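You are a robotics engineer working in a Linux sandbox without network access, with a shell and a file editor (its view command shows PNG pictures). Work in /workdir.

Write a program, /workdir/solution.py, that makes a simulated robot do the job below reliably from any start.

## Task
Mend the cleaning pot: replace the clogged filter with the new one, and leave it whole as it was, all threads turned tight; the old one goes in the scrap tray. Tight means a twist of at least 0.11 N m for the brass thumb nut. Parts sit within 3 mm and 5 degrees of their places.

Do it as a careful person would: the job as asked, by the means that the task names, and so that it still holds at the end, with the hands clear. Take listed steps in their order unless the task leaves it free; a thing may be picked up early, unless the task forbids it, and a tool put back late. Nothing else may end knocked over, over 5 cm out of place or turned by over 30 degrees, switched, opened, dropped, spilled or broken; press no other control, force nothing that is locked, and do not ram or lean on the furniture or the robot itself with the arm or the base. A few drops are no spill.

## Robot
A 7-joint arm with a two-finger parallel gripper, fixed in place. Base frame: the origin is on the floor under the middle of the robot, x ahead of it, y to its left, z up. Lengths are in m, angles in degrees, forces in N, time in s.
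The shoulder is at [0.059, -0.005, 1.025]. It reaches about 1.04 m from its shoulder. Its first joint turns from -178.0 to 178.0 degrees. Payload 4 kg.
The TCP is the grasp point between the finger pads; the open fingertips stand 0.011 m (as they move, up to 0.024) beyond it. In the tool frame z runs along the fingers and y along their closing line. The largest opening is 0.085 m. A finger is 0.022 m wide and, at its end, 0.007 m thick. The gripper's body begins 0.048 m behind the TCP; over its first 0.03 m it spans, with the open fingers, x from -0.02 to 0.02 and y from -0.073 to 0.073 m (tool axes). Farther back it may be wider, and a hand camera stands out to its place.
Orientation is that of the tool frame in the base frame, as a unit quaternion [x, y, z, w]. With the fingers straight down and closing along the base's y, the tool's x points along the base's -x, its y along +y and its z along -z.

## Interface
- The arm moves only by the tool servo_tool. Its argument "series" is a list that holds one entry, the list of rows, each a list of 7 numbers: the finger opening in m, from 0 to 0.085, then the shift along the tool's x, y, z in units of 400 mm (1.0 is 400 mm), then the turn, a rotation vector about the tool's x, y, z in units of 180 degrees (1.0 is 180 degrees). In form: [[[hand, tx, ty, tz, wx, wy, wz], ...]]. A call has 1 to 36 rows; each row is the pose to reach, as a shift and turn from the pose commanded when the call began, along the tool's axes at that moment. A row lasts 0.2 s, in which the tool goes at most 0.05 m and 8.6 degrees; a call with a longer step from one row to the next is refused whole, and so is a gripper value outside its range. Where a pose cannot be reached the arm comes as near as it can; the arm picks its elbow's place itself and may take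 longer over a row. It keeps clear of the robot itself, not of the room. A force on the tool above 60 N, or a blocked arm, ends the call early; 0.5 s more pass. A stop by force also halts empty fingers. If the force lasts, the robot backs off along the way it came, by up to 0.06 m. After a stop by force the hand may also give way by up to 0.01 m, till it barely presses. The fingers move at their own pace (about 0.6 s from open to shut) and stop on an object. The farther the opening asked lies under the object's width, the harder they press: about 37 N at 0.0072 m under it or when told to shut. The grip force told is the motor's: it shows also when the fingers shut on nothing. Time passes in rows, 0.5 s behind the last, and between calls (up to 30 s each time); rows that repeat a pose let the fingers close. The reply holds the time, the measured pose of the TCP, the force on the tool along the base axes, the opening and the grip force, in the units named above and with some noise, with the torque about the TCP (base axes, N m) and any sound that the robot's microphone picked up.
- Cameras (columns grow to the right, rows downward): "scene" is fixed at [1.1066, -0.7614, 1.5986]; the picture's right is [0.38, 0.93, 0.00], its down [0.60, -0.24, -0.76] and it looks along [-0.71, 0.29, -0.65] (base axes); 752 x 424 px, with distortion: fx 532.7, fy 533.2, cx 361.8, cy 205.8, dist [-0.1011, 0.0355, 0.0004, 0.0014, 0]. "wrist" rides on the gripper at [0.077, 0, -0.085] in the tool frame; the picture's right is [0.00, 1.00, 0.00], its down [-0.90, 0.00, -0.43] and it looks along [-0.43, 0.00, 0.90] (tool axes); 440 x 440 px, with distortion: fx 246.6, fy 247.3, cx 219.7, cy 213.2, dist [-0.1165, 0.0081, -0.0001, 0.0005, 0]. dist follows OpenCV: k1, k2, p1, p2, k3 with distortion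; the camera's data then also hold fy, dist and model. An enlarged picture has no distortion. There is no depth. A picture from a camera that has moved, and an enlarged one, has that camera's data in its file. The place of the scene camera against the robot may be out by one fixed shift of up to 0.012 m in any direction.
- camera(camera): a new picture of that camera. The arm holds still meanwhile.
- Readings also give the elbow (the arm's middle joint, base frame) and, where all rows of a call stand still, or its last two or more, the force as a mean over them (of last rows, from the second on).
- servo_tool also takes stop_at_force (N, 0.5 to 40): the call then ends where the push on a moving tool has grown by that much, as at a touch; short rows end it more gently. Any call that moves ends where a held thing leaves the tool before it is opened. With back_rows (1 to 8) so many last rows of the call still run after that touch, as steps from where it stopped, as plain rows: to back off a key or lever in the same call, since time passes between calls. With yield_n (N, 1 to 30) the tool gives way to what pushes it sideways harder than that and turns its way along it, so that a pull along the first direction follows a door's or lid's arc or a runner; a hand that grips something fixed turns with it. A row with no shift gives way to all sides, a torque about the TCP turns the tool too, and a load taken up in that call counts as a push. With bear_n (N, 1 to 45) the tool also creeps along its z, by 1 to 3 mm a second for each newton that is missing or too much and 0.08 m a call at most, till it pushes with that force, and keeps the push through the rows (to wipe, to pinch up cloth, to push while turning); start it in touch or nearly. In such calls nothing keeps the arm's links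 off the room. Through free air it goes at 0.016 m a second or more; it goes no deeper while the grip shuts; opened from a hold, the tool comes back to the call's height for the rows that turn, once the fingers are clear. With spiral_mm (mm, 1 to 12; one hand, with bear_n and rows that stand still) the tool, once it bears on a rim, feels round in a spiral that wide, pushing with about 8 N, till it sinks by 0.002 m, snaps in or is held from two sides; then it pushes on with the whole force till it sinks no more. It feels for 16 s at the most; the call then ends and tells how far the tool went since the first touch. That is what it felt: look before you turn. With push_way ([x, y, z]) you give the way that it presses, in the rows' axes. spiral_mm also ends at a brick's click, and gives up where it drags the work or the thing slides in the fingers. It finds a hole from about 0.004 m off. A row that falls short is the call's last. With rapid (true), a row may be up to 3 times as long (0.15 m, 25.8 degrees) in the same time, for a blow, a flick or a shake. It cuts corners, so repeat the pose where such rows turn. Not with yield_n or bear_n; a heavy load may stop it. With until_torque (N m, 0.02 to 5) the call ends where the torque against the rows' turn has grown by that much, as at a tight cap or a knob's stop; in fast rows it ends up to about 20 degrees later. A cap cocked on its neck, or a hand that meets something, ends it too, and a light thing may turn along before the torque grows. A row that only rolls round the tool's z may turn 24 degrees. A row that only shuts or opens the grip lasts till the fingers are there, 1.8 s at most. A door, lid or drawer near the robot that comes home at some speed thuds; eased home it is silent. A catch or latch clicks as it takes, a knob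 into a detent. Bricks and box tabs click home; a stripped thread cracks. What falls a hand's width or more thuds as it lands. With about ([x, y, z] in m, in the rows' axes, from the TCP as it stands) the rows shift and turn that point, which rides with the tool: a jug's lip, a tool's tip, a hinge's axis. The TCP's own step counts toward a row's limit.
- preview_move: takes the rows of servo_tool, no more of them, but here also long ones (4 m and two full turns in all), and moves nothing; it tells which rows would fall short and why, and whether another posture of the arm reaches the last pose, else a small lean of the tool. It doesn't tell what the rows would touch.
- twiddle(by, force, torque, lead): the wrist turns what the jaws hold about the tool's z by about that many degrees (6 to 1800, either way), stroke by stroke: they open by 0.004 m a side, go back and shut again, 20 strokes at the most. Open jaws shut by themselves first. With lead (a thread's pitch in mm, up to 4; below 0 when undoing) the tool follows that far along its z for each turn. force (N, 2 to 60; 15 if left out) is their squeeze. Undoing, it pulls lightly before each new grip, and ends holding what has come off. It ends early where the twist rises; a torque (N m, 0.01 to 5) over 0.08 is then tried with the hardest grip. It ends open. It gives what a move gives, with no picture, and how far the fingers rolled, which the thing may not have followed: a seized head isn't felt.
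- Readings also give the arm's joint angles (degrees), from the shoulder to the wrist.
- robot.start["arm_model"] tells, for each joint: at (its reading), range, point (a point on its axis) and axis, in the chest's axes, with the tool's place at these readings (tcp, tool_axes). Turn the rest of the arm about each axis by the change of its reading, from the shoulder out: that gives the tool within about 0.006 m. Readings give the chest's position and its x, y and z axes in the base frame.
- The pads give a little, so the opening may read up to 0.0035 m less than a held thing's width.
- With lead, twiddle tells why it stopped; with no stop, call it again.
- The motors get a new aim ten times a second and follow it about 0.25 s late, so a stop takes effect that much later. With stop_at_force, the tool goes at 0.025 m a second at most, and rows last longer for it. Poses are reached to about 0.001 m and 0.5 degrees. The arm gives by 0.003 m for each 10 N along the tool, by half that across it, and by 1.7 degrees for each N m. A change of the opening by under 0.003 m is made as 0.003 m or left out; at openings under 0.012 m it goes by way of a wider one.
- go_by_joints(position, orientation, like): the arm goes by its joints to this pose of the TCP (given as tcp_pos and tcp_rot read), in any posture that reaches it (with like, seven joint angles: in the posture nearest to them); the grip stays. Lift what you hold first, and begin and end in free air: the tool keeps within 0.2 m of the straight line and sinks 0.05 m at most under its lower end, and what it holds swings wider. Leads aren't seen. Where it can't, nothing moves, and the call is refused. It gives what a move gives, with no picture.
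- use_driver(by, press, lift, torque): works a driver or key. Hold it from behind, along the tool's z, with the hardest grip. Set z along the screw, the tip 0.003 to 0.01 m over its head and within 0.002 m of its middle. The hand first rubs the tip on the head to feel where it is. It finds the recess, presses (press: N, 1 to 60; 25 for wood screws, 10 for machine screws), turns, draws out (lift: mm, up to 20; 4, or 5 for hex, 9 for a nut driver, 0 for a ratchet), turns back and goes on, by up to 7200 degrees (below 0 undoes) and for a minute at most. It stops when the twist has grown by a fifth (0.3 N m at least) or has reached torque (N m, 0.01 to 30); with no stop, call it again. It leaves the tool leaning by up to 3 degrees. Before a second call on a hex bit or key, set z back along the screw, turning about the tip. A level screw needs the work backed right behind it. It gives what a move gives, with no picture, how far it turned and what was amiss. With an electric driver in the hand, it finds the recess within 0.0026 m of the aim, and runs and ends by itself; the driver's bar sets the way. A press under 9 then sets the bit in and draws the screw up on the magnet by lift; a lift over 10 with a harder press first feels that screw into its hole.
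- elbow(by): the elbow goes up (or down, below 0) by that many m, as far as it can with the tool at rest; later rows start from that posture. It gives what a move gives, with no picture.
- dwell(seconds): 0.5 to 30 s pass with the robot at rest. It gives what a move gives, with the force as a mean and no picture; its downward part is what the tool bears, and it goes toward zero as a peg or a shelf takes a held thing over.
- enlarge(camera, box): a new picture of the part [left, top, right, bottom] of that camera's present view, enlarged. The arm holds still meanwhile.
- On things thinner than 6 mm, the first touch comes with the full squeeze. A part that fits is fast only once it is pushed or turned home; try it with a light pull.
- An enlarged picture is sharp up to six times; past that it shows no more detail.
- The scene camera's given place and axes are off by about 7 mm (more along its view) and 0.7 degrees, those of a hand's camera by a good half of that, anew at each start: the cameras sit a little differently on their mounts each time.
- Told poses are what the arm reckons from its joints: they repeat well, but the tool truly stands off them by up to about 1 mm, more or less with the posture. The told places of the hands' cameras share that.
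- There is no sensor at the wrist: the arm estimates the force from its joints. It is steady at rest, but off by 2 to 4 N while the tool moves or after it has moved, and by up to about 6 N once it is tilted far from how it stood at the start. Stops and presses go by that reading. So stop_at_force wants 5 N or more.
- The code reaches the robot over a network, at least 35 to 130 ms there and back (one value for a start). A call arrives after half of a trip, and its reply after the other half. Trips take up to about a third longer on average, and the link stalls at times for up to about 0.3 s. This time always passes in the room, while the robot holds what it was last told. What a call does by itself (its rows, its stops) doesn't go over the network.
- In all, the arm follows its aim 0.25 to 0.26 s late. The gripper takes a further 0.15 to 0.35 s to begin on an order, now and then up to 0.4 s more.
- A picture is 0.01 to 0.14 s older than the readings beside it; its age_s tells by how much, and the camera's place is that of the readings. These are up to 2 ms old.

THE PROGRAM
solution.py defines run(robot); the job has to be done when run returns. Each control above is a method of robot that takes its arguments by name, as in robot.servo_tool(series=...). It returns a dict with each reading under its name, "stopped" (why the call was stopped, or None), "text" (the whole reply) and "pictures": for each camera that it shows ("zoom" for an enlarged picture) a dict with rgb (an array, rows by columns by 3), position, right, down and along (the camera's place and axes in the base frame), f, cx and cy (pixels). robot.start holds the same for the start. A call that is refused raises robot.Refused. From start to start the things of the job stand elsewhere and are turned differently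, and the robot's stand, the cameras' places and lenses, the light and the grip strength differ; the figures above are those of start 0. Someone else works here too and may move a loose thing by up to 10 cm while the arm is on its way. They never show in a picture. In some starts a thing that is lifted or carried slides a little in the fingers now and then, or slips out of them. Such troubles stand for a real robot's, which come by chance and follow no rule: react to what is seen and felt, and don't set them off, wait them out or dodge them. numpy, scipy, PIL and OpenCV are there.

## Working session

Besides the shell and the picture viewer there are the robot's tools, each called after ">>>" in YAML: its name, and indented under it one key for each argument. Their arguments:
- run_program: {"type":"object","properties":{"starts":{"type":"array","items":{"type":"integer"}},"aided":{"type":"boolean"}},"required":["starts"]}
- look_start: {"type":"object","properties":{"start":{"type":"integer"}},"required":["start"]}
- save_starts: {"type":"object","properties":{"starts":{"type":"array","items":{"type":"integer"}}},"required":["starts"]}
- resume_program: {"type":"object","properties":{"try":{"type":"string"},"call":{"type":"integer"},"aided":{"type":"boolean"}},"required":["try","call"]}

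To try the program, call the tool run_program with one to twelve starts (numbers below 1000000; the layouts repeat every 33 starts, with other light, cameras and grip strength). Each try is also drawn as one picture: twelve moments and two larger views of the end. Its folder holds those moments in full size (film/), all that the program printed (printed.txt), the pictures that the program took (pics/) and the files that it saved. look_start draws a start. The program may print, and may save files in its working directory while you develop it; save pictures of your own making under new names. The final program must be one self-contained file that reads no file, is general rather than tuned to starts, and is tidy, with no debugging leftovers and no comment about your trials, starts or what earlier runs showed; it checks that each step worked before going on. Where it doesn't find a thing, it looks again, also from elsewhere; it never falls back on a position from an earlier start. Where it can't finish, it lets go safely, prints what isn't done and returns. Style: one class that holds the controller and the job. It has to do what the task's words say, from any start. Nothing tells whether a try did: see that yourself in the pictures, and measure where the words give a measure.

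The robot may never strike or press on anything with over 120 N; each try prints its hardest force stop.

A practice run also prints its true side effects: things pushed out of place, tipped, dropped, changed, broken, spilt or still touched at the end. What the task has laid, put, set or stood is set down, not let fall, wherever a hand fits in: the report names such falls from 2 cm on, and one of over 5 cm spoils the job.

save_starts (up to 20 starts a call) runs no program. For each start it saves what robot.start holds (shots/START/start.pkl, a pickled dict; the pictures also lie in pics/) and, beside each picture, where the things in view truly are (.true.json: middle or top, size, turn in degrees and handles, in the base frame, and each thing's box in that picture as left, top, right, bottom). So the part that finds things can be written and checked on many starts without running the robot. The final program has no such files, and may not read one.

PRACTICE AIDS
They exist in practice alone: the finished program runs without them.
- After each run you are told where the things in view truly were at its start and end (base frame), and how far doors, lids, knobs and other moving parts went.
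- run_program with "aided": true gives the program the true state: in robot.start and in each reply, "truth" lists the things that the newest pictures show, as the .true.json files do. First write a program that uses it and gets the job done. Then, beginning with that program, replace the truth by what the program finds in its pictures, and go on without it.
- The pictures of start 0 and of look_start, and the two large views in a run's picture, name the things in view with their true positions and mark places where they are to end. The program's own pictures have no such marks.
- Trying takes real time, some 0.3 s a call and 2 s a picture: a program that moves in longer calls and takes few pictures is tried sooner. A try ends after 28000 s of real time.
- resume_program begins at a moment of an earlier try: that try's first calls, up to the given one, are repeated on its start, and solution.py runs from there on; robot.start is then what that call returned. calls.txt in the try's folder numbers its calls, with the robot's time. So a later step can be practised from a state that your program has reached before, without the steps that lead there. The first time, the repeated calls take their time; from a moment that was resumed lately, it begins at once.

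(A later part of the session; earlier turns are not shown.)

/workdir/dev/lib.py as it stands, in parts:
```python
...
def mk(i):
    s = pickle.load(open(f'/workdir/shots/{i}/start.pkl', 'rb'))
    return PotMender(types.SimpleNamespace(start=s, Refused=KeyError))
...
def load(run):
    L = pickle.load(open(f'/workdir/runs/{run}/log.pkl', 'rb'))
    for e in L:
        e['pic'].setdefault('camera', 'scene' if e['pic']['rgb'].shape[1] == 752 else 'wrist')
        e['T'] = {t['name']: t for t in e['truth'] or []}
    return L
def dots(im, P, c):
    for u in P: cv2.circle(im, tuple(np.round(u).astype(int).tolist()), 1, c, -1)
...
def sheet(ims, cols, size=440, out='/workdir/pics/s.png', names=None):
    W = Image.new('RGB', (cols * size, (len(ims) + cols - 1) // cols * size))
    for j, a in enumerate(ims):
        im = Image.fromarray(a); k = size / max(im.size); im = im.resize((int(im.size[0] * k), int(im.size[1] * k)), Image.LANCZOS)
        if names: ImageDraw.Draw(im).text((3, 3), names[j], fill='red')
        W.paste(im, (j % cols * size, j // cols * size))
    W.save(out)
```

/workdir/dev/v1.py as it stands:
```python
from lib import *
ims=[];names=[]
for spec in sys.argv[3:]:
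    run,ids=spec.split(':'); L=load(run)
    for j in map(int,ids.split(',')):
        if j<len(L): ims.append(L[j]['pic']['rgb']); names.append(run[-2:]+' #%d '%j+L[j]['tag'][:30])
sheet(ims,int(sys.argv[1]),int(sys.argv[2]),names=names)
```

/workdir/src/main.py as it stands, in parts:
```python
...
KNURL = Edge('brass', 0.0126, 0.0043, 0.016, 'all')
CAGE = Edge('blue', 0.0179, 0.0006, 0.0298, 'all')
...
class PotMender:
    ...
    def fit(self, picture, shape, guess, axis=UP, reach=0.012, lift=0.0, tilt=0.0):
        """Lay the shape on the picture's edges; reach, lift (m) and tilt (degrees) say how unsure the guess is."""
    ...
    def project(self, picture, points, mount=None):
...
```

View /workdir/pics/s.png

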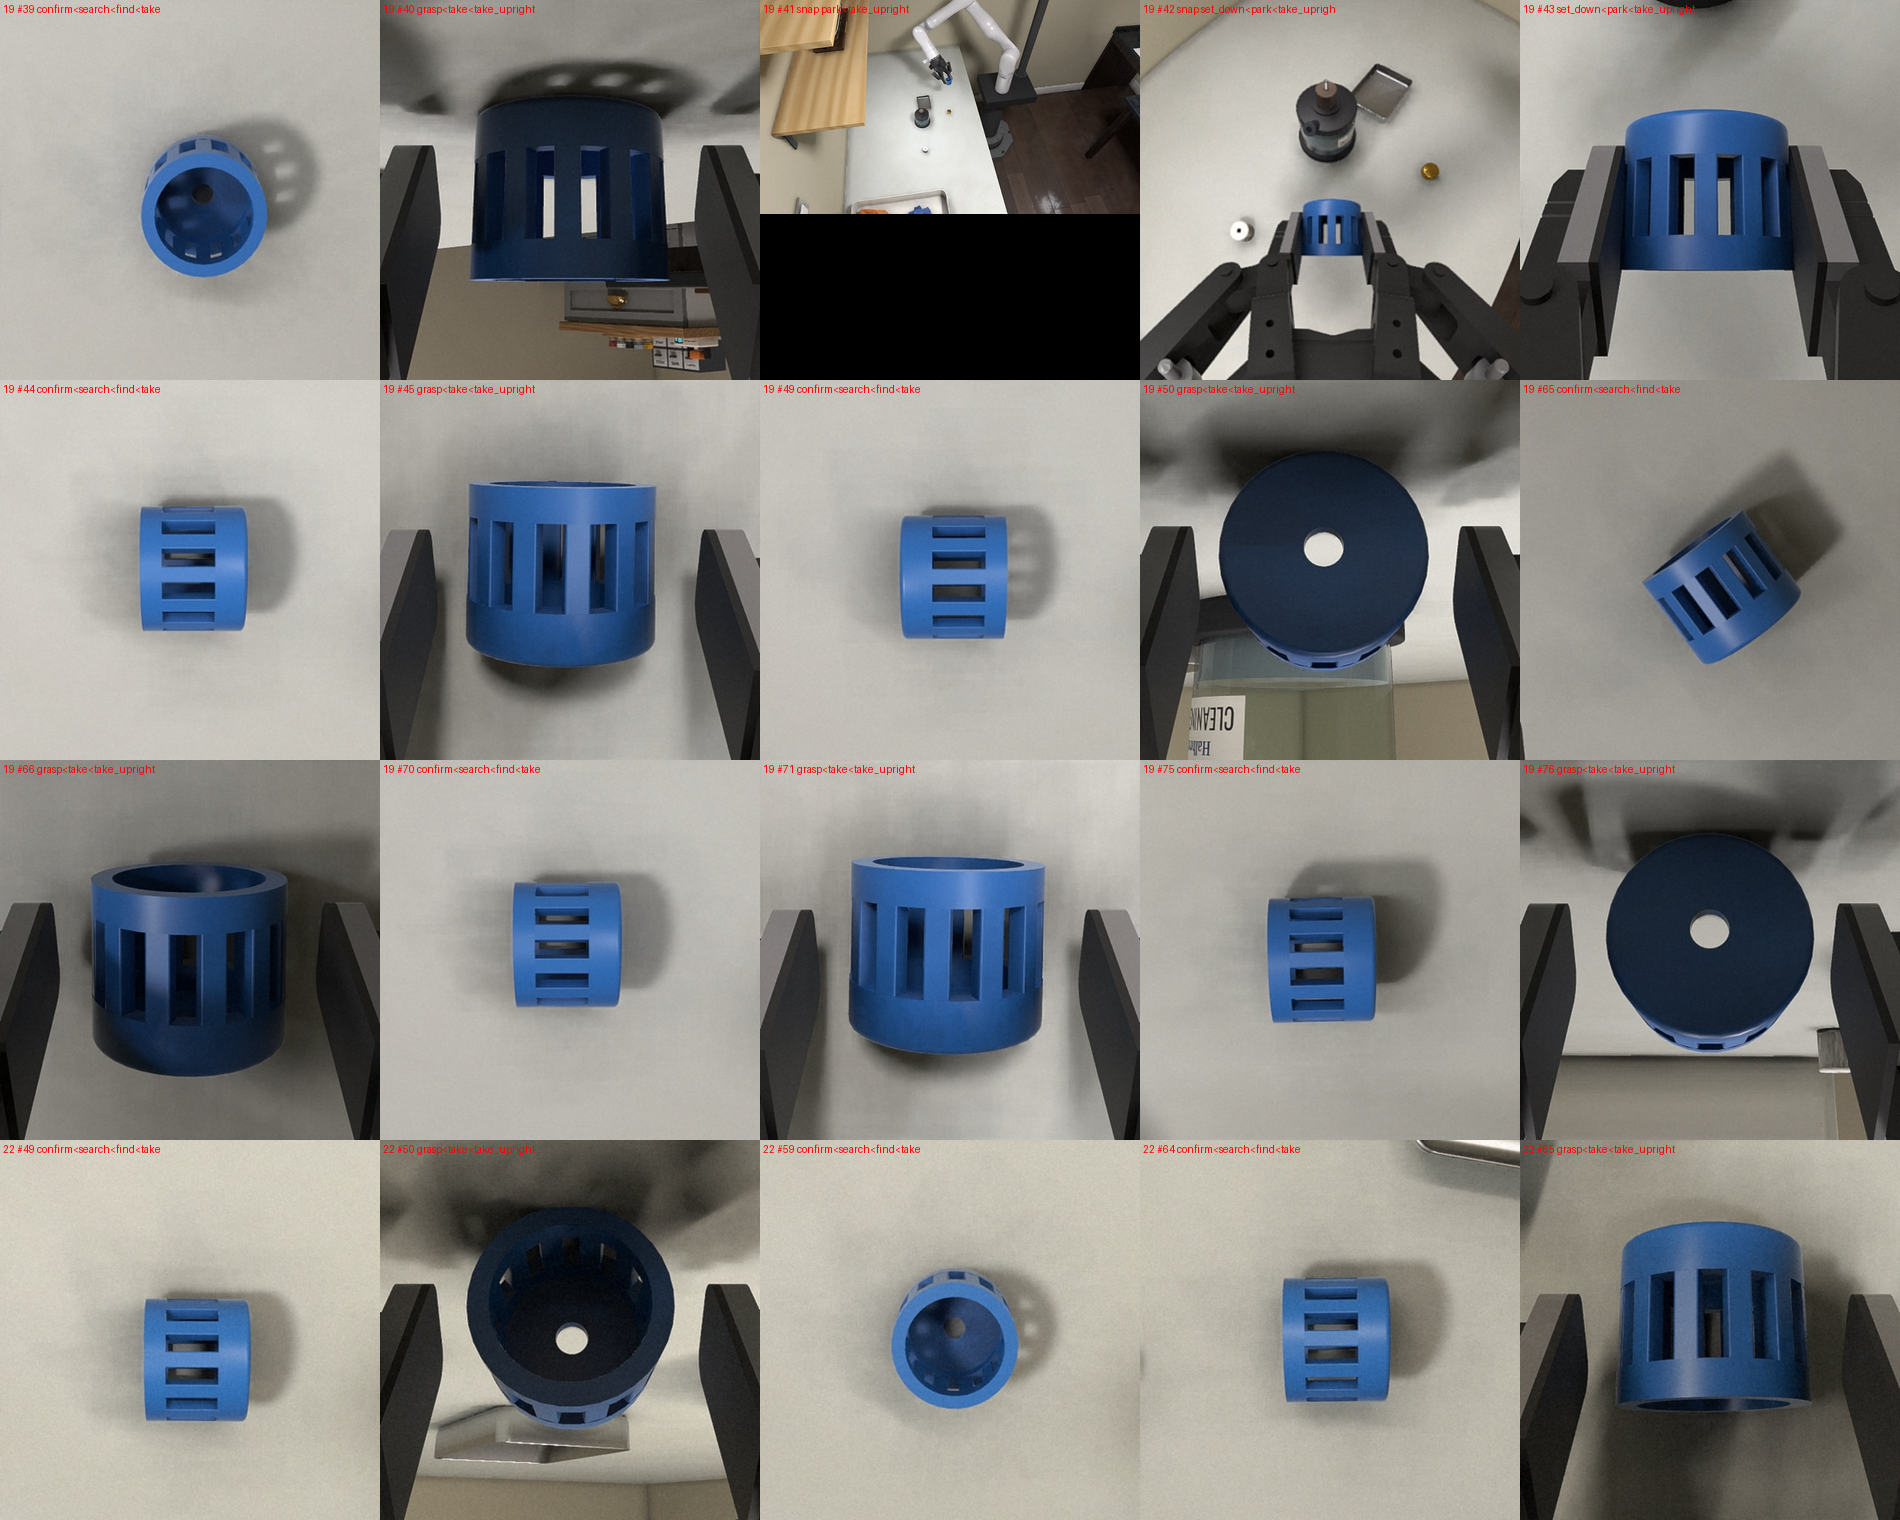

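```bash
cd /workdir; for s in 6 10 23; do echo == $s; sed -n '/X drop/,$p' runs/020_start$s/log.txt | grep -E "X |recognise.*q |Setback|plan|held|fit.*grasp" | sed 's/array//g; s/TRUE//' | cut -c1-170 | head -32; done
```

```text
== 6
  76.3 X drop new filter from pot 0.099 tilt 0 ('', [0.371, -0.474, 0.753], -102.0, 0) pot [ 0.28 -0.55  0.74]
  78.2   recognise 16 new filter [ 393.4 -463.7  740.1] (([ 372.67, -475.24,  740.1 ]), ([0., 0., 1.]), 'q 0.96') ('', [0.371, -0.474, 0.753], -102.0, 0)
  78.2   plan [ 372.67 -475.24  772.1 ] turn 75 lean [ 0. -0.  0.]
  87.8   fit 17 grasp<take<take_upright d [-0.24 -0.25  0.  ] q 0.96
  89.3   held new filter [ 0.01  0.05 32.  ] [ 0. -0. -1.] 0.026
  90.9 X result True 22s ('', [0.371, -0.474, 0.916], -101.0, 0) (([ 0.37, -0.47,  0.9 ]), ([ 0., -0.,  1.]))
 100.0 X drop new filter from pot 0.054 tilt 40 ('', [0.355, -0.395, 0.753], 80.0, 90) pot [ 0.28 -0.55  0.74]
 103.0   recognise 22 new filter [ 236.9 -338.   740.1] (([ 227.28, -342.55,  753.4 ]), ([ 0.45,  0.89, -0.01]), 'q 0.61') ('', [0.355, -0.395, 0.753], 80.0, 90)
 127.7   recognise 31 new filter [ 366.9 -404.   740.1] (([ 369.88, -403.24,  753.1 ]), ([-1.  ,  0.01, -0.03]), 'q 0.61') ('', [0.355, -0.395, 0.753], 80.0, 90)
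 135.4   recognise 34 new filter [ 356.89 -403.08  740.1 ] (([ 352.68, -412.34,  756.71]), ([0.16, 0.99, 0.01]), 'q 0.65') ('', [0.355, -0.395, 0.753], 80.0, 90)
 135.4   plan [ 356.83 -386.35  771.63] turn 133 lean [-38.73   6.17   0.  ]
 146.1   fit 35 grasp<take<take_upright d [1.68 4.16 0.  ] q 0.58
 149.9   held new filter [-11.62   0.05  28.21] [ 0.76  0.   -0.65] 0.0264
Setback (recover): the new filter slipped out of the fingers
 169.5   recognise 39 new filter [ 441.9 -494.   740.1] (([ 408.03, -471.33,  752.3 ]), ([ 0.78,  0.62, -0.03]), 'q 0.96') ('', [0.418, -0.463, 0.753], 128.0, 90)
 169.5   plan [ 429.09 -454.62  766.71] turn 89 lean [-25.79  32.52   0.  ]
 179.2   fit 40 grasp<take<take_upright d [-2.39 -2.98  0.  ] q 0.86
 182.2   held new filter [-11.41   0.03  28.45] [ 0.77  0.   -0.64] 0.0264
 189.2   held new filter [-9.53  0.31 26.85] [ 0.77  0.   -0.64] 0.0264
 204.5   recognise 44 new filter [ 449.5  -504.78  740.1 ] (([ 450.37, -504.61,  740.1 ]), ([0., 0., 1.]), 'q 0.96') ('', [0.45, -0.505, 0.753], 110.0, 0)
 204.5   plan [ 450.37 -504.61  772.1 ] turn 0 lean [ 0. -0.  0.]
 212.1   fit 45 grasp<take<take_upright d [-0.45 -0.35  0.  ] q 0.95
 215.1   held new filter [ 0.04  0.32 32.2 ] [ 0. -0. -1.] 0.0264
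 216.8 X result True 126s ('', [0.45, -0.504, 0.916], 110.0, 0) (([ 0.45, -0.5 ,  0.9 ]), ([0., 0., 1.]))
 225.4 X drop new filter from pot 0.173 tilt 20 ('', [0.104, -0.507, 0.753], 7.0, 90) pot [ 0.28 -0.55  0.74]
 227.8   recognise 49 new filter [ 109.7 -507.9  740.1] (([ 102.45, -494.26,  752.2 ]), ([ 0.12, -0.99,  0.  ]), 'q 0.70') ('', [0.104, -0.507, 0.753], 7.0, 90)
 235.2   recognise 51 new filter [ 104.02 -507.16  740.1 ] (([ 104.  , -492.38,  753.77]), ([ 0.12, -0.99, -0.05]), 'q 0.75') ('', [0.104, -0.507, 0.753], 7.0, 90)
 235.2   plan [ 107.1  -518.2   767.94] turn 2 lean [37.84  4.54 -0.  ]
 244.3   fit 52 grasp<take<take_upright d [-1.34 -0.86  0.  ] q 0.84
 248.1   held new filter [-11.8    0.48  27.1 ] [ 0.82  0.01 -0.57] 0.0264
Setback (recover): the arm stopped short: out of reach
Setback (recover): the arm stopped short: out of reach
== 10
  76.8 X drop new filter from pot 0.172 tilt 0 ('', [0.162, -0.461, 0.753], 156.0, 90) pot [ 0.33 -0.44  0.74]
  78.8   recognise 16 new filter [ 139.4 -486.4  740.1] (([ 155.71, -472.16,  750.36]), ([0.42, 0.91, 0.  ]), 'q 0.95') ('', [0.162, -0.461, 0.753], 156.0, 90)
  78.8   plan [ 167.72 -445.92  765.33] turn -38 lean [-45.46  20.8    0.  ]
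  88.1   fit 17 grasp<take<take_upright d [0.44 0.3  0.  ] q 0.88
  92.2   held new filter [ 7.29  0.25 31.89] [-0.64 -0.   -0.77] 0.0264
 101.2   held new filter [11.9  -1.02 28.65] [-0.64 -0.   -0.77] 0.0264
 117.4   recognise 21 new filter [ 498.61 -402.91  740.1 ] (([ 497.63, -404.58,  740.1 ]), ([0., 0., 1.]), 'q 0.97') ('', [0.498, -0.405, 0.753], 30.0, 0)
 117.4   plan [ 497.63 -404.58  772.1 ] turn 0 lean [ 0. -0.  0.]
 124.7   fit 22 grasp<take<take_upright d [-0.13  0.26  0.  ] q 0.96
 126.2   held new filter [ 0.09 -0.19 31.9 ] [-0. -0. -1.] 0.0251
 127.8 X result True 58s ('', [0.497, -0.405, 0.917], 29.0, 0) (([ 0.5 , -0.41,  0.9 ]), ([-0., -0.,  1.]))
 135.3 X drop new filter from pot 0.042 tilt 0 ('', [0.224, -0.596, 0.753], 92.0, 90) pot [ 0.33 -0.44  0.74]
 137.6   recognise 25 new filter [ 249.8 -604.3  740.1] (([ 253.03, -602.58,  752.26]), ([-1.  , -0.01, -0.04]), 'q 0.79') ('', [0.224, -0.596, 0.753], 92.0, 90)
 144.8   recognise 28 new filter [ 240.04 -602.69  740.1 ] (([ 236.4 , -594.98,  750.18]), ([-1.  , -0.03, -0.01]), 'q 0.96') ('', [0.224, -0.596, 0.753], 92.0, 90)
 144.8   plan [ 211.08 -595.67  767.37] turn -103 lean [  0.97 -35.44   0.  ]
 154.8   fit 29 grasp<take<take_upright d [8.63 0.42 0.  ] q 0.57
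Setback (recover): the new filter is no longer where it was
 161.3   recognise 30 new filter [ 223.4  -595.33  740.1 ] (([ 236.48, -595.27,  750.53]), ([-1.  , -0.03,  0.  ]), 'q 0.88') ('', [0.224, -0.596, 0.753], 92.0, 90)
 161.3   plan [ 211.3  -595.94  767.41] turn -103 lean [  0.93 -34.95   0.  ]
 171.2   fit 31 grasp<take<take_upright d [7.28 0.09 0.  ] q 0.63
Setback (recover): the new filter is no longer where it was
 177.7   recognise 32 new filter [ 223.48 -595.62  740.1 ] (([ 236.41, -595.34,  750.7 ]), ([-1.  , -0.03, -0.  ]), 'q 0.90') ('', [0.224, -0.596, 0.753], 92.0, 90)
 177.7   plan [ 211.19 -596.06  767.4 ] turn -103 lean [  1.   -35.11   0.  ]
 187.9   fit 33 grasp<take<take_upright d [7.36 0.1  0.  ] q 0.73
Setback (recover): the new filter is no longer where it was
 194.4   recognise 34 new filter [ 223.42 -595.71  740.1 ] (([ 236.34, -595.35,  750.98]), ([-1.  , -0.03,  0.  ]), 'q 0.86') ('', [0.224, -0.596, 0.753], 92.0, 90)
 194.4   plan [ 211.17 -596.1   767.41] turn -103 lean [  1.05 -34.95   0.  ]
 204.8   fit 35 grasp<take<take_upright d [6.89 0.15 0.  ] q 0.75
Setback (recover): the new filter is no longer where it was
 211.3   recognise 36 new filter [ 223.35 -595.74  740.1 ] (([ 236.33, -595.42,  751.11]), ([-1.  , -0.03,  0.  ]), 'q 0.91') ('', [0.224, -0.596, 0.753], 92.0, 90)
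 211.3   plan [ 211.18 -596.17  767.42] turn -103 lean [  1.04 -34.85   0.  ]
 222.0   fit 37 grasp<take<take_upright d [6.24 0.03 0.  ] q 0.76
== 23
  76.2 X drop new filter from pot 0.081 tilt 20 ('', [0.343, -0.529, 0.753], 19.0, 90) pot [ 0.31 -0.59  0.74]
  78.9   recognise 18 new filter [ 358.3 -515.   740. ] (([ 353.11, -525.04,  749.52]), ([-0.66, -0.28,  0.7 ]), 'q 0.77') ('', [0.343, -0.529, 0.753], 19.0, 90)
  85.9   recognise 21 new filter [ 344.57 -528.68  740.  ] (([ 329.16, -534.18,  756.9 ]), ([ 0.94,  0.32, -0.12]), 'q 0.72') ('', [0.343, -0.529, 0.753], 19.0, 90)
  85.9   plan [ 355.76 -525.06  768.04] turn 80 lean [-15.29  44.6    0.  ]
  95.7   fit 22 grasp<take<take_upright d [-7.51 -5.17  0.  ] q 0.53
Setback (recover): the new filter is no longer where it was
 102.1   recognise 23 new filter [ 341.36 -530.    740.  ] (([ 329.08, -533.91,  756.96]), ([ 0.94,  0.32, -0.11]), 'q 0.70') ('', [0.343, -0.529, 0.753], 19.0, 90)
 102.1   plan [ 355.49 -524.8   768.55] turn 80 lean [-15.08  43.71   0.  ]
 111.9   fit 24 grasp<take<take_upright d [-0.74 -1.5   0.  ] q 0.54
 115.8   held new filter [-9.46 -0.76 28.19] [ 0.76  0.01 -0.65] 0.0259
 139.6   recognise 28 new filter [ 452.92 -481.44  740.  ] (([ 461.43, -474.25,  752.1 ]), ([-0.77, -0.63, -0.02]), 'q 0.96') ('', [0.452, -0.483, 0.753], -50.0, 90)
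 139.6   plan [ 445.05 -487.66  769.51] turn 91 lean [ 13.43 -16.4    0.  ]
 149.9   fit 29 grasp<take<take_upright d [-0.59 -0.54  0.  ] q 0.97
 152.4   held new filter [12.89  0.   24.17] [-0.94  0.   -0.34] 0.0263
 161.7   held new filter [14.38  0.22 24.72] [-0.94  0.   -0.34] 0.0263
 178.3   recognise 33 new filter [ 422.92 -451.44  740.  ] (([ 413.38, -442.41,  753.71]), ([ 0.69, -0.71, -0.12]), 'q 0.63') ('', [0.423, -0.452, 0.753], 129.0, 90)
 178.3   plan [ 428.15 -457.73  769.62] turn 5 lean [15.76 15.19 -0.  ]
 187.0   fit 34 grasp<take<take_upright d [ 4.6  -7.85  0.  ] q 0.60
Setback (recover): the new filter is no longer where it was
 191.4   recognise 35 new filter [ 422.34 -451.7   740.  ] (([ 412.05, -460.04,  752.4 ]), ([ 0.78,  0.63, -0.04]), 'q 0.93') ('', [0.423, -0.452, 0.753], 129.0, 90)
 191.4   plan [ 433.07 -442.98  766.51] turn 89 lean [-26.64  32.84   0.  ]
 201.1   fit 36 grasp<take<take_upright d [-3.34 -3.31  0.  ] q 0.70
 203.3   held new filter [-10.06  -0.02  28.81] [ 0.76 -0.   -0.65] 0.0263
 210.4   held new filter [-8.54  0.57 25.42] [ 0.76 -0.   -0.65] 0.0263
 227.3   recognise 40 new filter [ 356.92 -419.44  740.  ] (([ 356.71, -420.2 ,  740.  ]), ([0., 0., 1.]), 'q 0.94') ('', [0.358, -0.42, 0.753], 72.0, 0)
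 227.3   plan [ 356.71 -420.2   772.  ] turn 0 lean [ 0. -0.  0.]
 235.0   fit 41 grasp<take<take_upright d [0.13 0.19 0.  ] q 0.96
 238.7   held new filter [-0.55 -0.19 32.1 ] [ 0.01 -0.   -1.  ] 0.0263
 240.3 X result True 172s ('', [0.357, -0.42, 0.917], 72.0, 1) (([ 0.36, -0.42,  0.9 ]), ([-0.,  0.,  1.]))
 247.0 X drop new filter from pot 0.075 tilt 20 ('', [0.365, -0.524, 0.753], 24.0, 90) pot [ 0.31 -0.59  0.74]
 249.5   recognise 44 new filter [ 379.7 -519.9  740. ] (([ 360.47, -508.69,  754.15]), ([ 0.17, -0.98, -0.09]), 'q 0.65') ('', [0.365, -0.524, 0.753], 24.0, 90)
 256.5   recognise 47 new filter [ 362.66 -521.45  740.  ] (([ 352.07, -530.08,  751.69]), ([ 0.92,  0.38, -0.04]), 'q 0.65') ('', [0.365, -0.524, 0.753], 24.0, 90)
```

```bash
cd /workdir/dev; python v1.py 5 380 020_start6:22,31,34,35,39,40,49,51,52,53 020_start10:16,17,28,29 020_start23:18,21,22,33,34,35; grep -n "out of reach" ../runs/020_start6/log.txt | cut -c1-420 | head -4
```

```text
79: 239.3   stop move<travel<approach<grasp [0.1064, -0.5143, 0.9351] [-2.5, 1.7, 0.9]  ['out of reach, approached as far as the arm can: row 6 (row 6: joint 6, 7 at its end (1 is at the shoulder); short by 0.004 m and 6.0 degrees)']
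83: 249.9   stop move<rise<take<take_upright [0.106, -0.518, 0.8495] [-3.2, 0.7, 1.0]  ['out of reach, approached as far as the arm can: row 3 (row 3: joint 5, 6, 7 at its end (1 is at the shoulder); short by 0.02 m and 0.0 degrees)']
84:Setback (recover): the arm stopped short: out of reach
85: 250.7   stop move<rise<take<take_upright [0.1059, -0.5166, 0.858] [-2.5, 0.5, -0.5]  ['out of reach, approached as far as the arm can: row 1 (row 1: joint 5, 6, 7 at its end (1 is at the shoulder); short by 0.02 m and 0.0 degrees)']
```

View /workdir/pics/s.png

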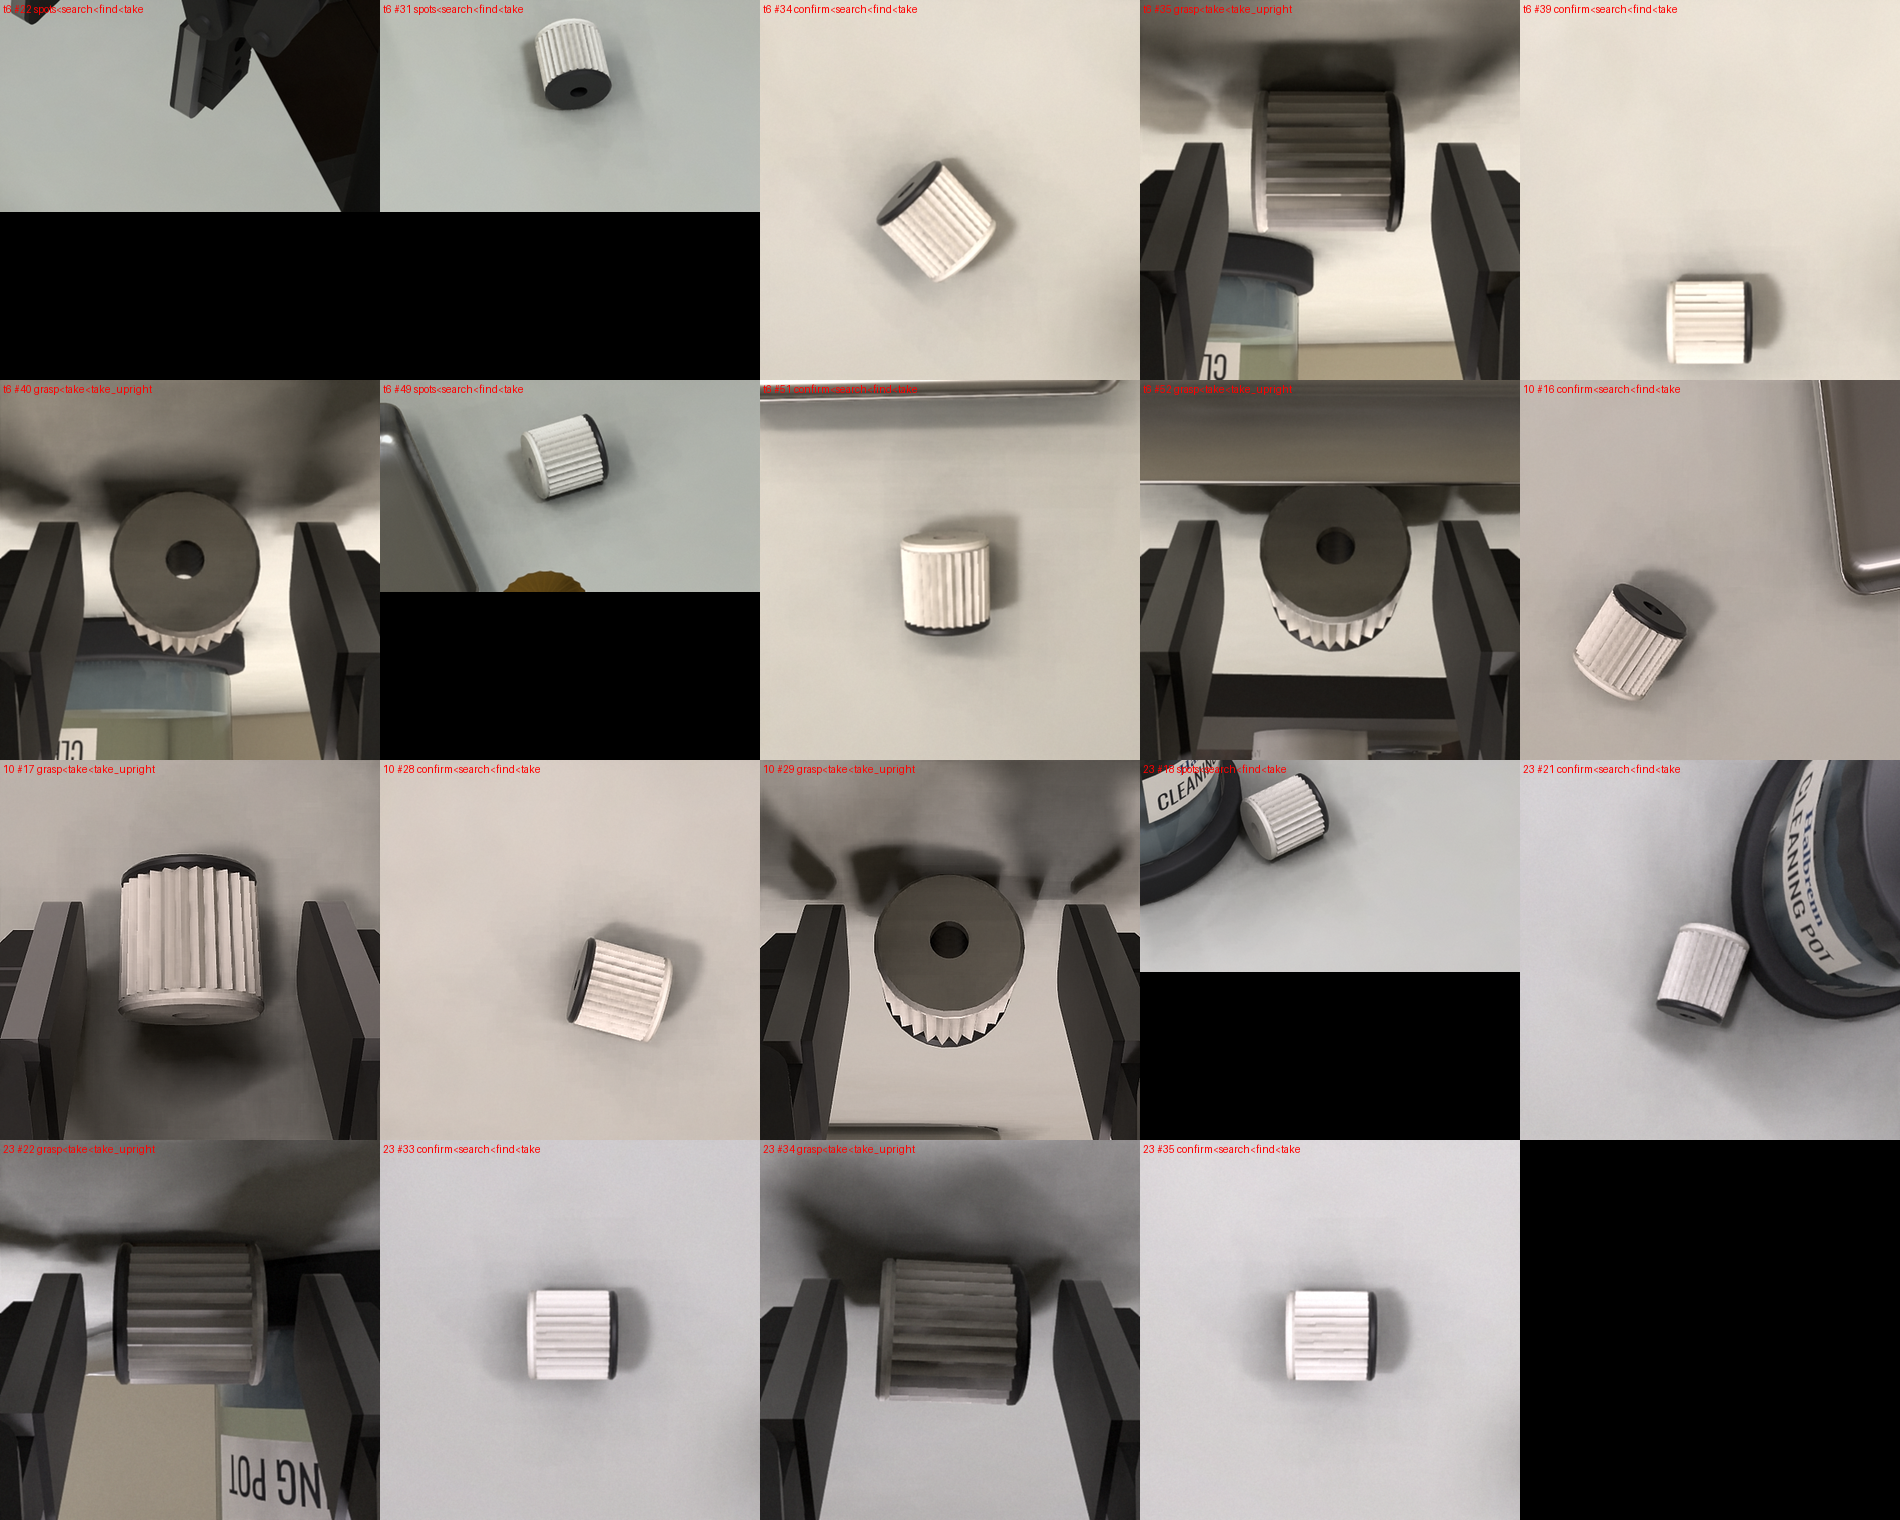

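```bash
cd /workdir; ls runs | tr '\n' ' '; echo; for f in $(grep -l -E "slipped|left the tool" runs/*/log.txt runs/*/printed.txt 2>/dev/null); do echo "== $f"; grep -B3 -A2 -E "slipped" $f | sed 's/array//g' | cut -c1-200 | head -14; done 2>/dev/null | head -120
```

```text
002_start1 004_start0 005_start0 006_start0 007_start0 008_start0 009_start0 010_start0 011_start1 011_start14 011_start2 011_start21 011_start28 011_start9 012_start1 012_start14 012_start21 012_start9 013_start1 013_start14 013_start9 014_start0 014_start10 014_start11 014_start12 014_start15 014_start16 014_start3 014_start4 014_start5 014_start6 014_start7 014_start8 015_start2 015_start28 015_start3 015_start7 016_start2 016_start28 016_start7 017_start0 017_start18 017_start3 017_start7 018_start0 018_start18 018_start3 018_start7 019_start18 019_start3 019_start7 020_start1 020_start10 020_start13 020_start17 020_start19 020_start22 020_start23 020_start5 020_start6 
== runs/014_start0/log.txt
== runs/014_start15/log.txt
== runs/018_start3/log.txt
 263.1   roll -150 -150.1 None j7 113.6 F [1.9, -0.9, -1.5] T [0.18, 0.35, -0.07] 
 265.5   fit 24 lifts_off<unscrew<take<put_aside d [-0.39 -0.13 -0.15] q 0.69
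 267.0   held thumb nut [ 0.02 -0.15 26.5 ] [-0.    0.01 -1.  ] 0.0263
Setback (take the thumb nut off): the thumb nut slipped out of the fingers
 279.2   recognise 26 thumb nut [ 324.8 -408.1  740. ] None ('TRUE', [0.563, -0.373, 0.748], -13.0, 0)
 282.9   recognise 29 thumb nut [ 562.8 -376.1  740. ] (([ 563.44, -375.21,  740.  ]), ([0., 0., 1.]), 'q 0.99') ('TRUE', [0.563, -0.373, 0.748], -13.0, 0)
== runs/020_start23/log.txt
 318.6   fit 55 grasp<take<take_upright d [-3.79 -2.89  0.  ] q 0.74
 320.2   settle grasp<take<take_upright [-0.13  0.23 -0.03] 1.6s
 321.8   held new filter [-10.62   0.26  29.58] [ 0.77 -0.   -0.64] 0.0263
Setback (recover): the new filter slipped out of the fingers
 337.0   recognise 57 new filter [ 267.3 -406.2  740. ] None ('TRUE', [0.286, -0.462, 0.753], 130.0, 180)
 337.0   recognise 59 new filter [ 259.3 -458.2  740. ] None ('TRUE', [0.286, -0.462, 0.753], 130.0, 180)
== runs/020_start6/log.txt
 148.5   settle grasp<take<take_upright [ 0.01 -0.59  0.53] 2.4s
 149.9   held new filter [-11.62   0.05  28.21] [ 0.76  0.   -0.65] 0.0264
 157.4   fit 38 check_hold<set_down<park<take_upright d [-2.39  0.89  7.66] q 0.49
Setback (recover): the new filter slipped out of the fingers
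 169.5   recognise 39 new filter [ 441.9 -494.   740.1] (([ 408.03, -471.33,  752.3 ]), ([ 0.78,  0.62, -0.03]), 'q 0.96') ('TRUE', [0.418, -0.463, 0.753], 128.0, 90)
 169.5   plan [ 429.09 -454.62  766.71] turn 89 lean [-25.79  32.52   0.  ]
== runs/008_start0/printed.txt
== runs/018_start3/printed.txt
Setback (take the thumb nut off): the thumb nut slipped out of the fingers
Setback (fit the new filter): the new filter is no longer where it was
The pot is mended and the clogged filter lies in the scrap tray.
== runs/020_start23/printed.txt
Setback (recover): the new filter is no longer where it was
Setback (recover): the new filter is no longer where it was
Setback (recover): the new filter is no longer where it was
Setback (recover): the new filter slipped out of the fingers
Setback (recover): the new filter is no longer where it was
Setback (recover): the new filter is no longer where it was
== runs/020_start6/printed.txt
Setback (recover): the new filter slipped out of the fingers
Setback (recover): the arm stopped short: out of reach
Setback (recover): the arm stopped short: out of reach
```

```bash
cd /workdir; grep -h -E "left the tool|slipped|thud" runs/0{08,11,12,13,14,15,16,17,18,19}*/{log,printed,calls}.txt 2>/dev/null | cut -c1-220 | head -20; ls runs/018_start3; grep -n -B8 -A3 "left the tool" runs/018_start3/calls.txt | cut -c1-200 | head -30; tail -22 runs/020_start23/log.txt | cut -c1-200
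```

```text
== lift | clock: 214.5 | tcp_pos: [0.3315, -0.6402, 0.9288] | tcp_rot: [0.7, 0.714, 0.002, 0.004] | force: [1.1, -0.5, -1.8] | ft_torque: [-0.09, 0.21, -0.15] | opening: 0.0029 | grip_force: 0.0 | joint angles: [-68.9, 6
== carry t 53.4 p [0.3003, -0.4415, 0.9356] yaw 116.8 lean [0.41 0.02] F [0.8, 1.0, 0.1] T [-0.15, 0.1, 0.0] o 0.0 29.2 q4,7 85.4 10.1 heard: thud | stopped in row 4: the held thing left the tool; the commanded pose is n
== carry t 42.7 p [0.0506, -0.4794, 0.9353] yaw 88.9 lean [ 0.08 -0.08] F [0.6, 0.6, -1.3] T [0.0, 0.09, -0.05] o 0.0 34.3 q4,7 89.3 -2.6 heard: thud | stopped in row 11: the held thing left the tool; the commanded pose 
Setback (take the thumb nut off): the thumb nut slipped out of the fingers
Setback (take the thumb nut off): the thumb nut slipped out of the fingers
calls.txt
film
film.png
log.pkl
log.txt
pics
printed.txt
solution.py
Setback (recover): the new filter is no longer where it was
 445.2   recognise 78 new filter [ 452.39 -482.2   740.  ] (array([ 443.62, -472.78,  753.54]), array([ 0.69, -0.72, -0.11]), 'q 0.70') ('TRUE', [0.453, -0.483, 0.753], 130.0, 90)
 445.2   plan [ 457.13 -486.89  770.21] turn 5 lean [11.76 11.26 -0.  ]
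 453.7   fit 79 grasp<take<take_upright d [ 2.47 -6.24  0.  ] q 0.61
Setback (recover): the new filter is no longer where it was
 457.7   recognise 80 new filter [ 452.56 -482.11  740.  ] (array([ 443.53, -473.21,  754.41]), array([ 0.69, -0.72, -0.12]), 'q 0.65') ('TRUE', [0.453, -0.483, 0.753], 130.0, 90)
 457.7   plan [ 457.22 -487.5   770.79] turn 5 lean [12.37 11.85 -0.  ]
 465.0   fit 81 grasp<take<take_upright d [ 3.07 -6.57  0.  ] q 0.59
Setback (recover): the new filter is no longer where it was
 469.1   recognise 82 new filter [ 452.46 -482.52  740.  ] (array([ 443.79, -473.04,  753.41]), array([ 0.69, -0.71, -0.12]), 'q 0.66') ('TRUE', [0.453, -0.483, 0.753], 130.0, 90)
 469.1   plan [ 457.48 -487.15  769.95] turn 5 lean [11.97 11.63 -0.  ]
 476.7   fit 83 grasp<take<take_upright d [ 2.68 -6.37  0.  ] q 0.61
Setback (recover): the new filter is no longer where it was
 481.2   recognise 84 new filter [ 452.78 -482.31  740.  ] (array([ 443.49, -473.1 ,  754.49]), array([ 0.69, -0.71, -0.12]), 'q 0.65') ('TRUE', [0.453, -0.483, 0.753], 130.0, 90)
 481.2   plan [ 457.24 -487.17  770.99] turn 5 lean [11.99 11.72 -0.  ]
 488.8   fit 85 grasp<take<take_upright d [ 3.42 -6.94  0.  ] q 0.63
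Setback (recover): the new filter is no longer where it was
 492.9   recognise 86 new filter [ 452.51 -482.33  740.  ] (array([ 443.93, -472.89,  753.97]), array([ 0.68, -0.72, -0.1 ]), 'q 0.66') ('TRUE', [0.453, -0.483, 0.753], 130.0, 90)
 492.9   plan [ 457.22 -487.02  770.8 ] turn 4 lean [11.51 10.83 -0.  ]
 500.3   fit 87 grasp<take<take_upright d [ 2.63 -6.71  0.  ] q 0.63
Setback (recover): the new filter is no longer where it was
 500.3 X result False 260s ('TRUE', [0.453, -0.483, 0.753], 130.0, 90) None
```

```bash
cd /workdir/dev; cat > ds.py <<'E'
from lib import *
import os
D=[]
for f in sorted(glob.glob('/workdir/runs/*/log.pkl')):
    run=f.split('/')[-2]
    if int(run[:3])<14: continue
    try: L=load(run)
    except Exception as ex: print(run,ex); continue
    start=int(run.split('start')[1])
    for j,e in enumerate(L):
        if 'rec' in e and 'mount' in e:
            name,spot,reach=e['rec']
            T=[t for t in e['T'].values() if t['name'].endswith(name) and 'centre' in t]
            D.append(dict(run=run,j=j,pic=e['pic'],name=name,spot=spot,reach=reach,T=T[0] if T else None,mount=e['mount'],table=e['table'],pot=e['pot'],tray=e.get('tray'),r=e.get('r'),all=e['T']))
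pickle.dump(D,open('/workdir/dev/ds.pkl','wb'))
from collections import Counter
def kind(d):
    if d['T'] is None or np.abs(np.array(d['T']['centre'][:2])-d['spot'][:2]).max()>d['reach']+0.012: return 'absent'
    return d['T']['tilt']
print(len(D)); 
for k,v in sorted(Counter((d['name'],d['pic']['camera'],str(kind(d))) for d in D).items()): print(k,v)
E
python ds.py; nproc
```

```text
425
('clogged filter', 'wrist', '0') 8
('guard', 'scene', '0') 1
('guard', 'scene', '180') 3
('guard', 'scene', '90') 2
('guard', 'scene', 'absent') 66
('guard', 'wrist', '0') 14
('guard', 'wrist', '172') 1
('guard', 'wrist', '180') 5
('guard', 'wrist', '90') 15
('guard', 'wrist', 'absent') 36
('new filter', 'scene', '0') 23
('new filter', 'scene', '180') 1
('new filter', 'scene', '90') 6
('new filter', 'scene', 'absent') 63
('new filter', 'wrist', '0') 40
('new filter', 'wrist', '180') 2
('new filter', 'wrist', '90') 28
('new filter', 'wrist', 'absent') 19
('thumb nut', 'scene', '180') 2
('thumb nut', 'wrist', '0') 10
('thumb nut', 'wrist', '180') 18
('thumb nut', 'wrist', 'absent') 62
2
```

```bash
cd /workdir/dev; cat > v3.py <<'E'
from lib import *
ims=[]
def ring(v,pic,base,axis,r,h,c):
    a=np.cross(axis,[0.3,0.5,0.1]); a/=np.linalg.norm(a); b=np.cross(axis,a); t=np.radians(np.arange(0,360,6))
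    return v.project(pic,base+h*axis+r*(np.outer(np.cos(t),a)+np.outer(np.sin(t),b))),c
def show(run,j,base,axis,rings,shape,**k):
    e=load(run)[j]; v=mk(int(run.split('start')[1])); v.mount=e['mount']; pic=e['pic']; axis=np.array(axis,float); axis/=np.linalg.norm(axis)
    s=v.fit(pic,shape,np.array(base)/1000,axis,**k); print(run,j,s.base*1000,s.axis,s.quality)
    im=cv2.resize(pic['rgb'],None,fx=2,fy=2,interpolation=cv2.INTER_CUBIC); im=np.clip(255*(im/255.)**0.6,0,255).astype(np.uint8)
    for r,h,c in rings: dots(im,ring(v,pic,s.base,s.axis,r/1000,h/1000,c)[0]*2+0.5,c)
    ims.append(im[100:780,100:780].copy())
R,G,B=(255,0,0),(0,255,0),(0,0,255)
nut=[(13,4.3,R),(13,16,R),(7.5,0,G),(7.5,4.3,G),(3,0,B)]
show('020_start1',26,[423.5,-318,756],[0,0,-1],nut,(KNURL,),reach=0.003)
show('020_start1',31,[269.8,-587.5,756],[0,0,-1],nut,(KNURL,),reach=0.002)
show('020_start5',23,[163.4,-540.2,755.8],[0,0,-1],nut,(KNURL,),reach=0.002)
g=[(18,0,R),(18,30,R),(18,6,G),(18,21,G),(14.7,0,B),(3.3,30,B)]
show('020_start19',45,[392,-436.4,758],[-.8,-.6,0],g,(CAGE,),reach=0.003,tilt=3)
show('020_start19',39,[104.7,-371,770],[0,0,-1],g,(CAGE,),reach=0.003)
show('020_start19',66,[-108.4,-782,758],[.43,-.9,0],g,(CAGE,),reach=0.003,tilt=3)
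sheet(ims,3,640)
E
python v3.py
```

```text
020_start1 26 [ 423.21 -317.29  756.  ] [ 0.  0. -1.] 0.9431818181818182
020_start1 31 [ 266.93 -586.03  756.  ] [ 0.  0. -1.] 0.7840909090909091
020_start5 23 [ 162.85 -540.77  755.8 ] [ 0.  0. -1.] 0.9318181818181818
020_start19 45 [ 391.5  -436.16  758.  ] [-0.81 -0.58 -0.02] 1.0
020_start19 39 [ 104.73 -371.23  770.  ] [ 0.  0. -1.] 0.9363636363636364
020_start19 66 [-107.76 -782.16  758.  ] [ 0.41 -0.91 -0.01] 0.7909090909090909
```

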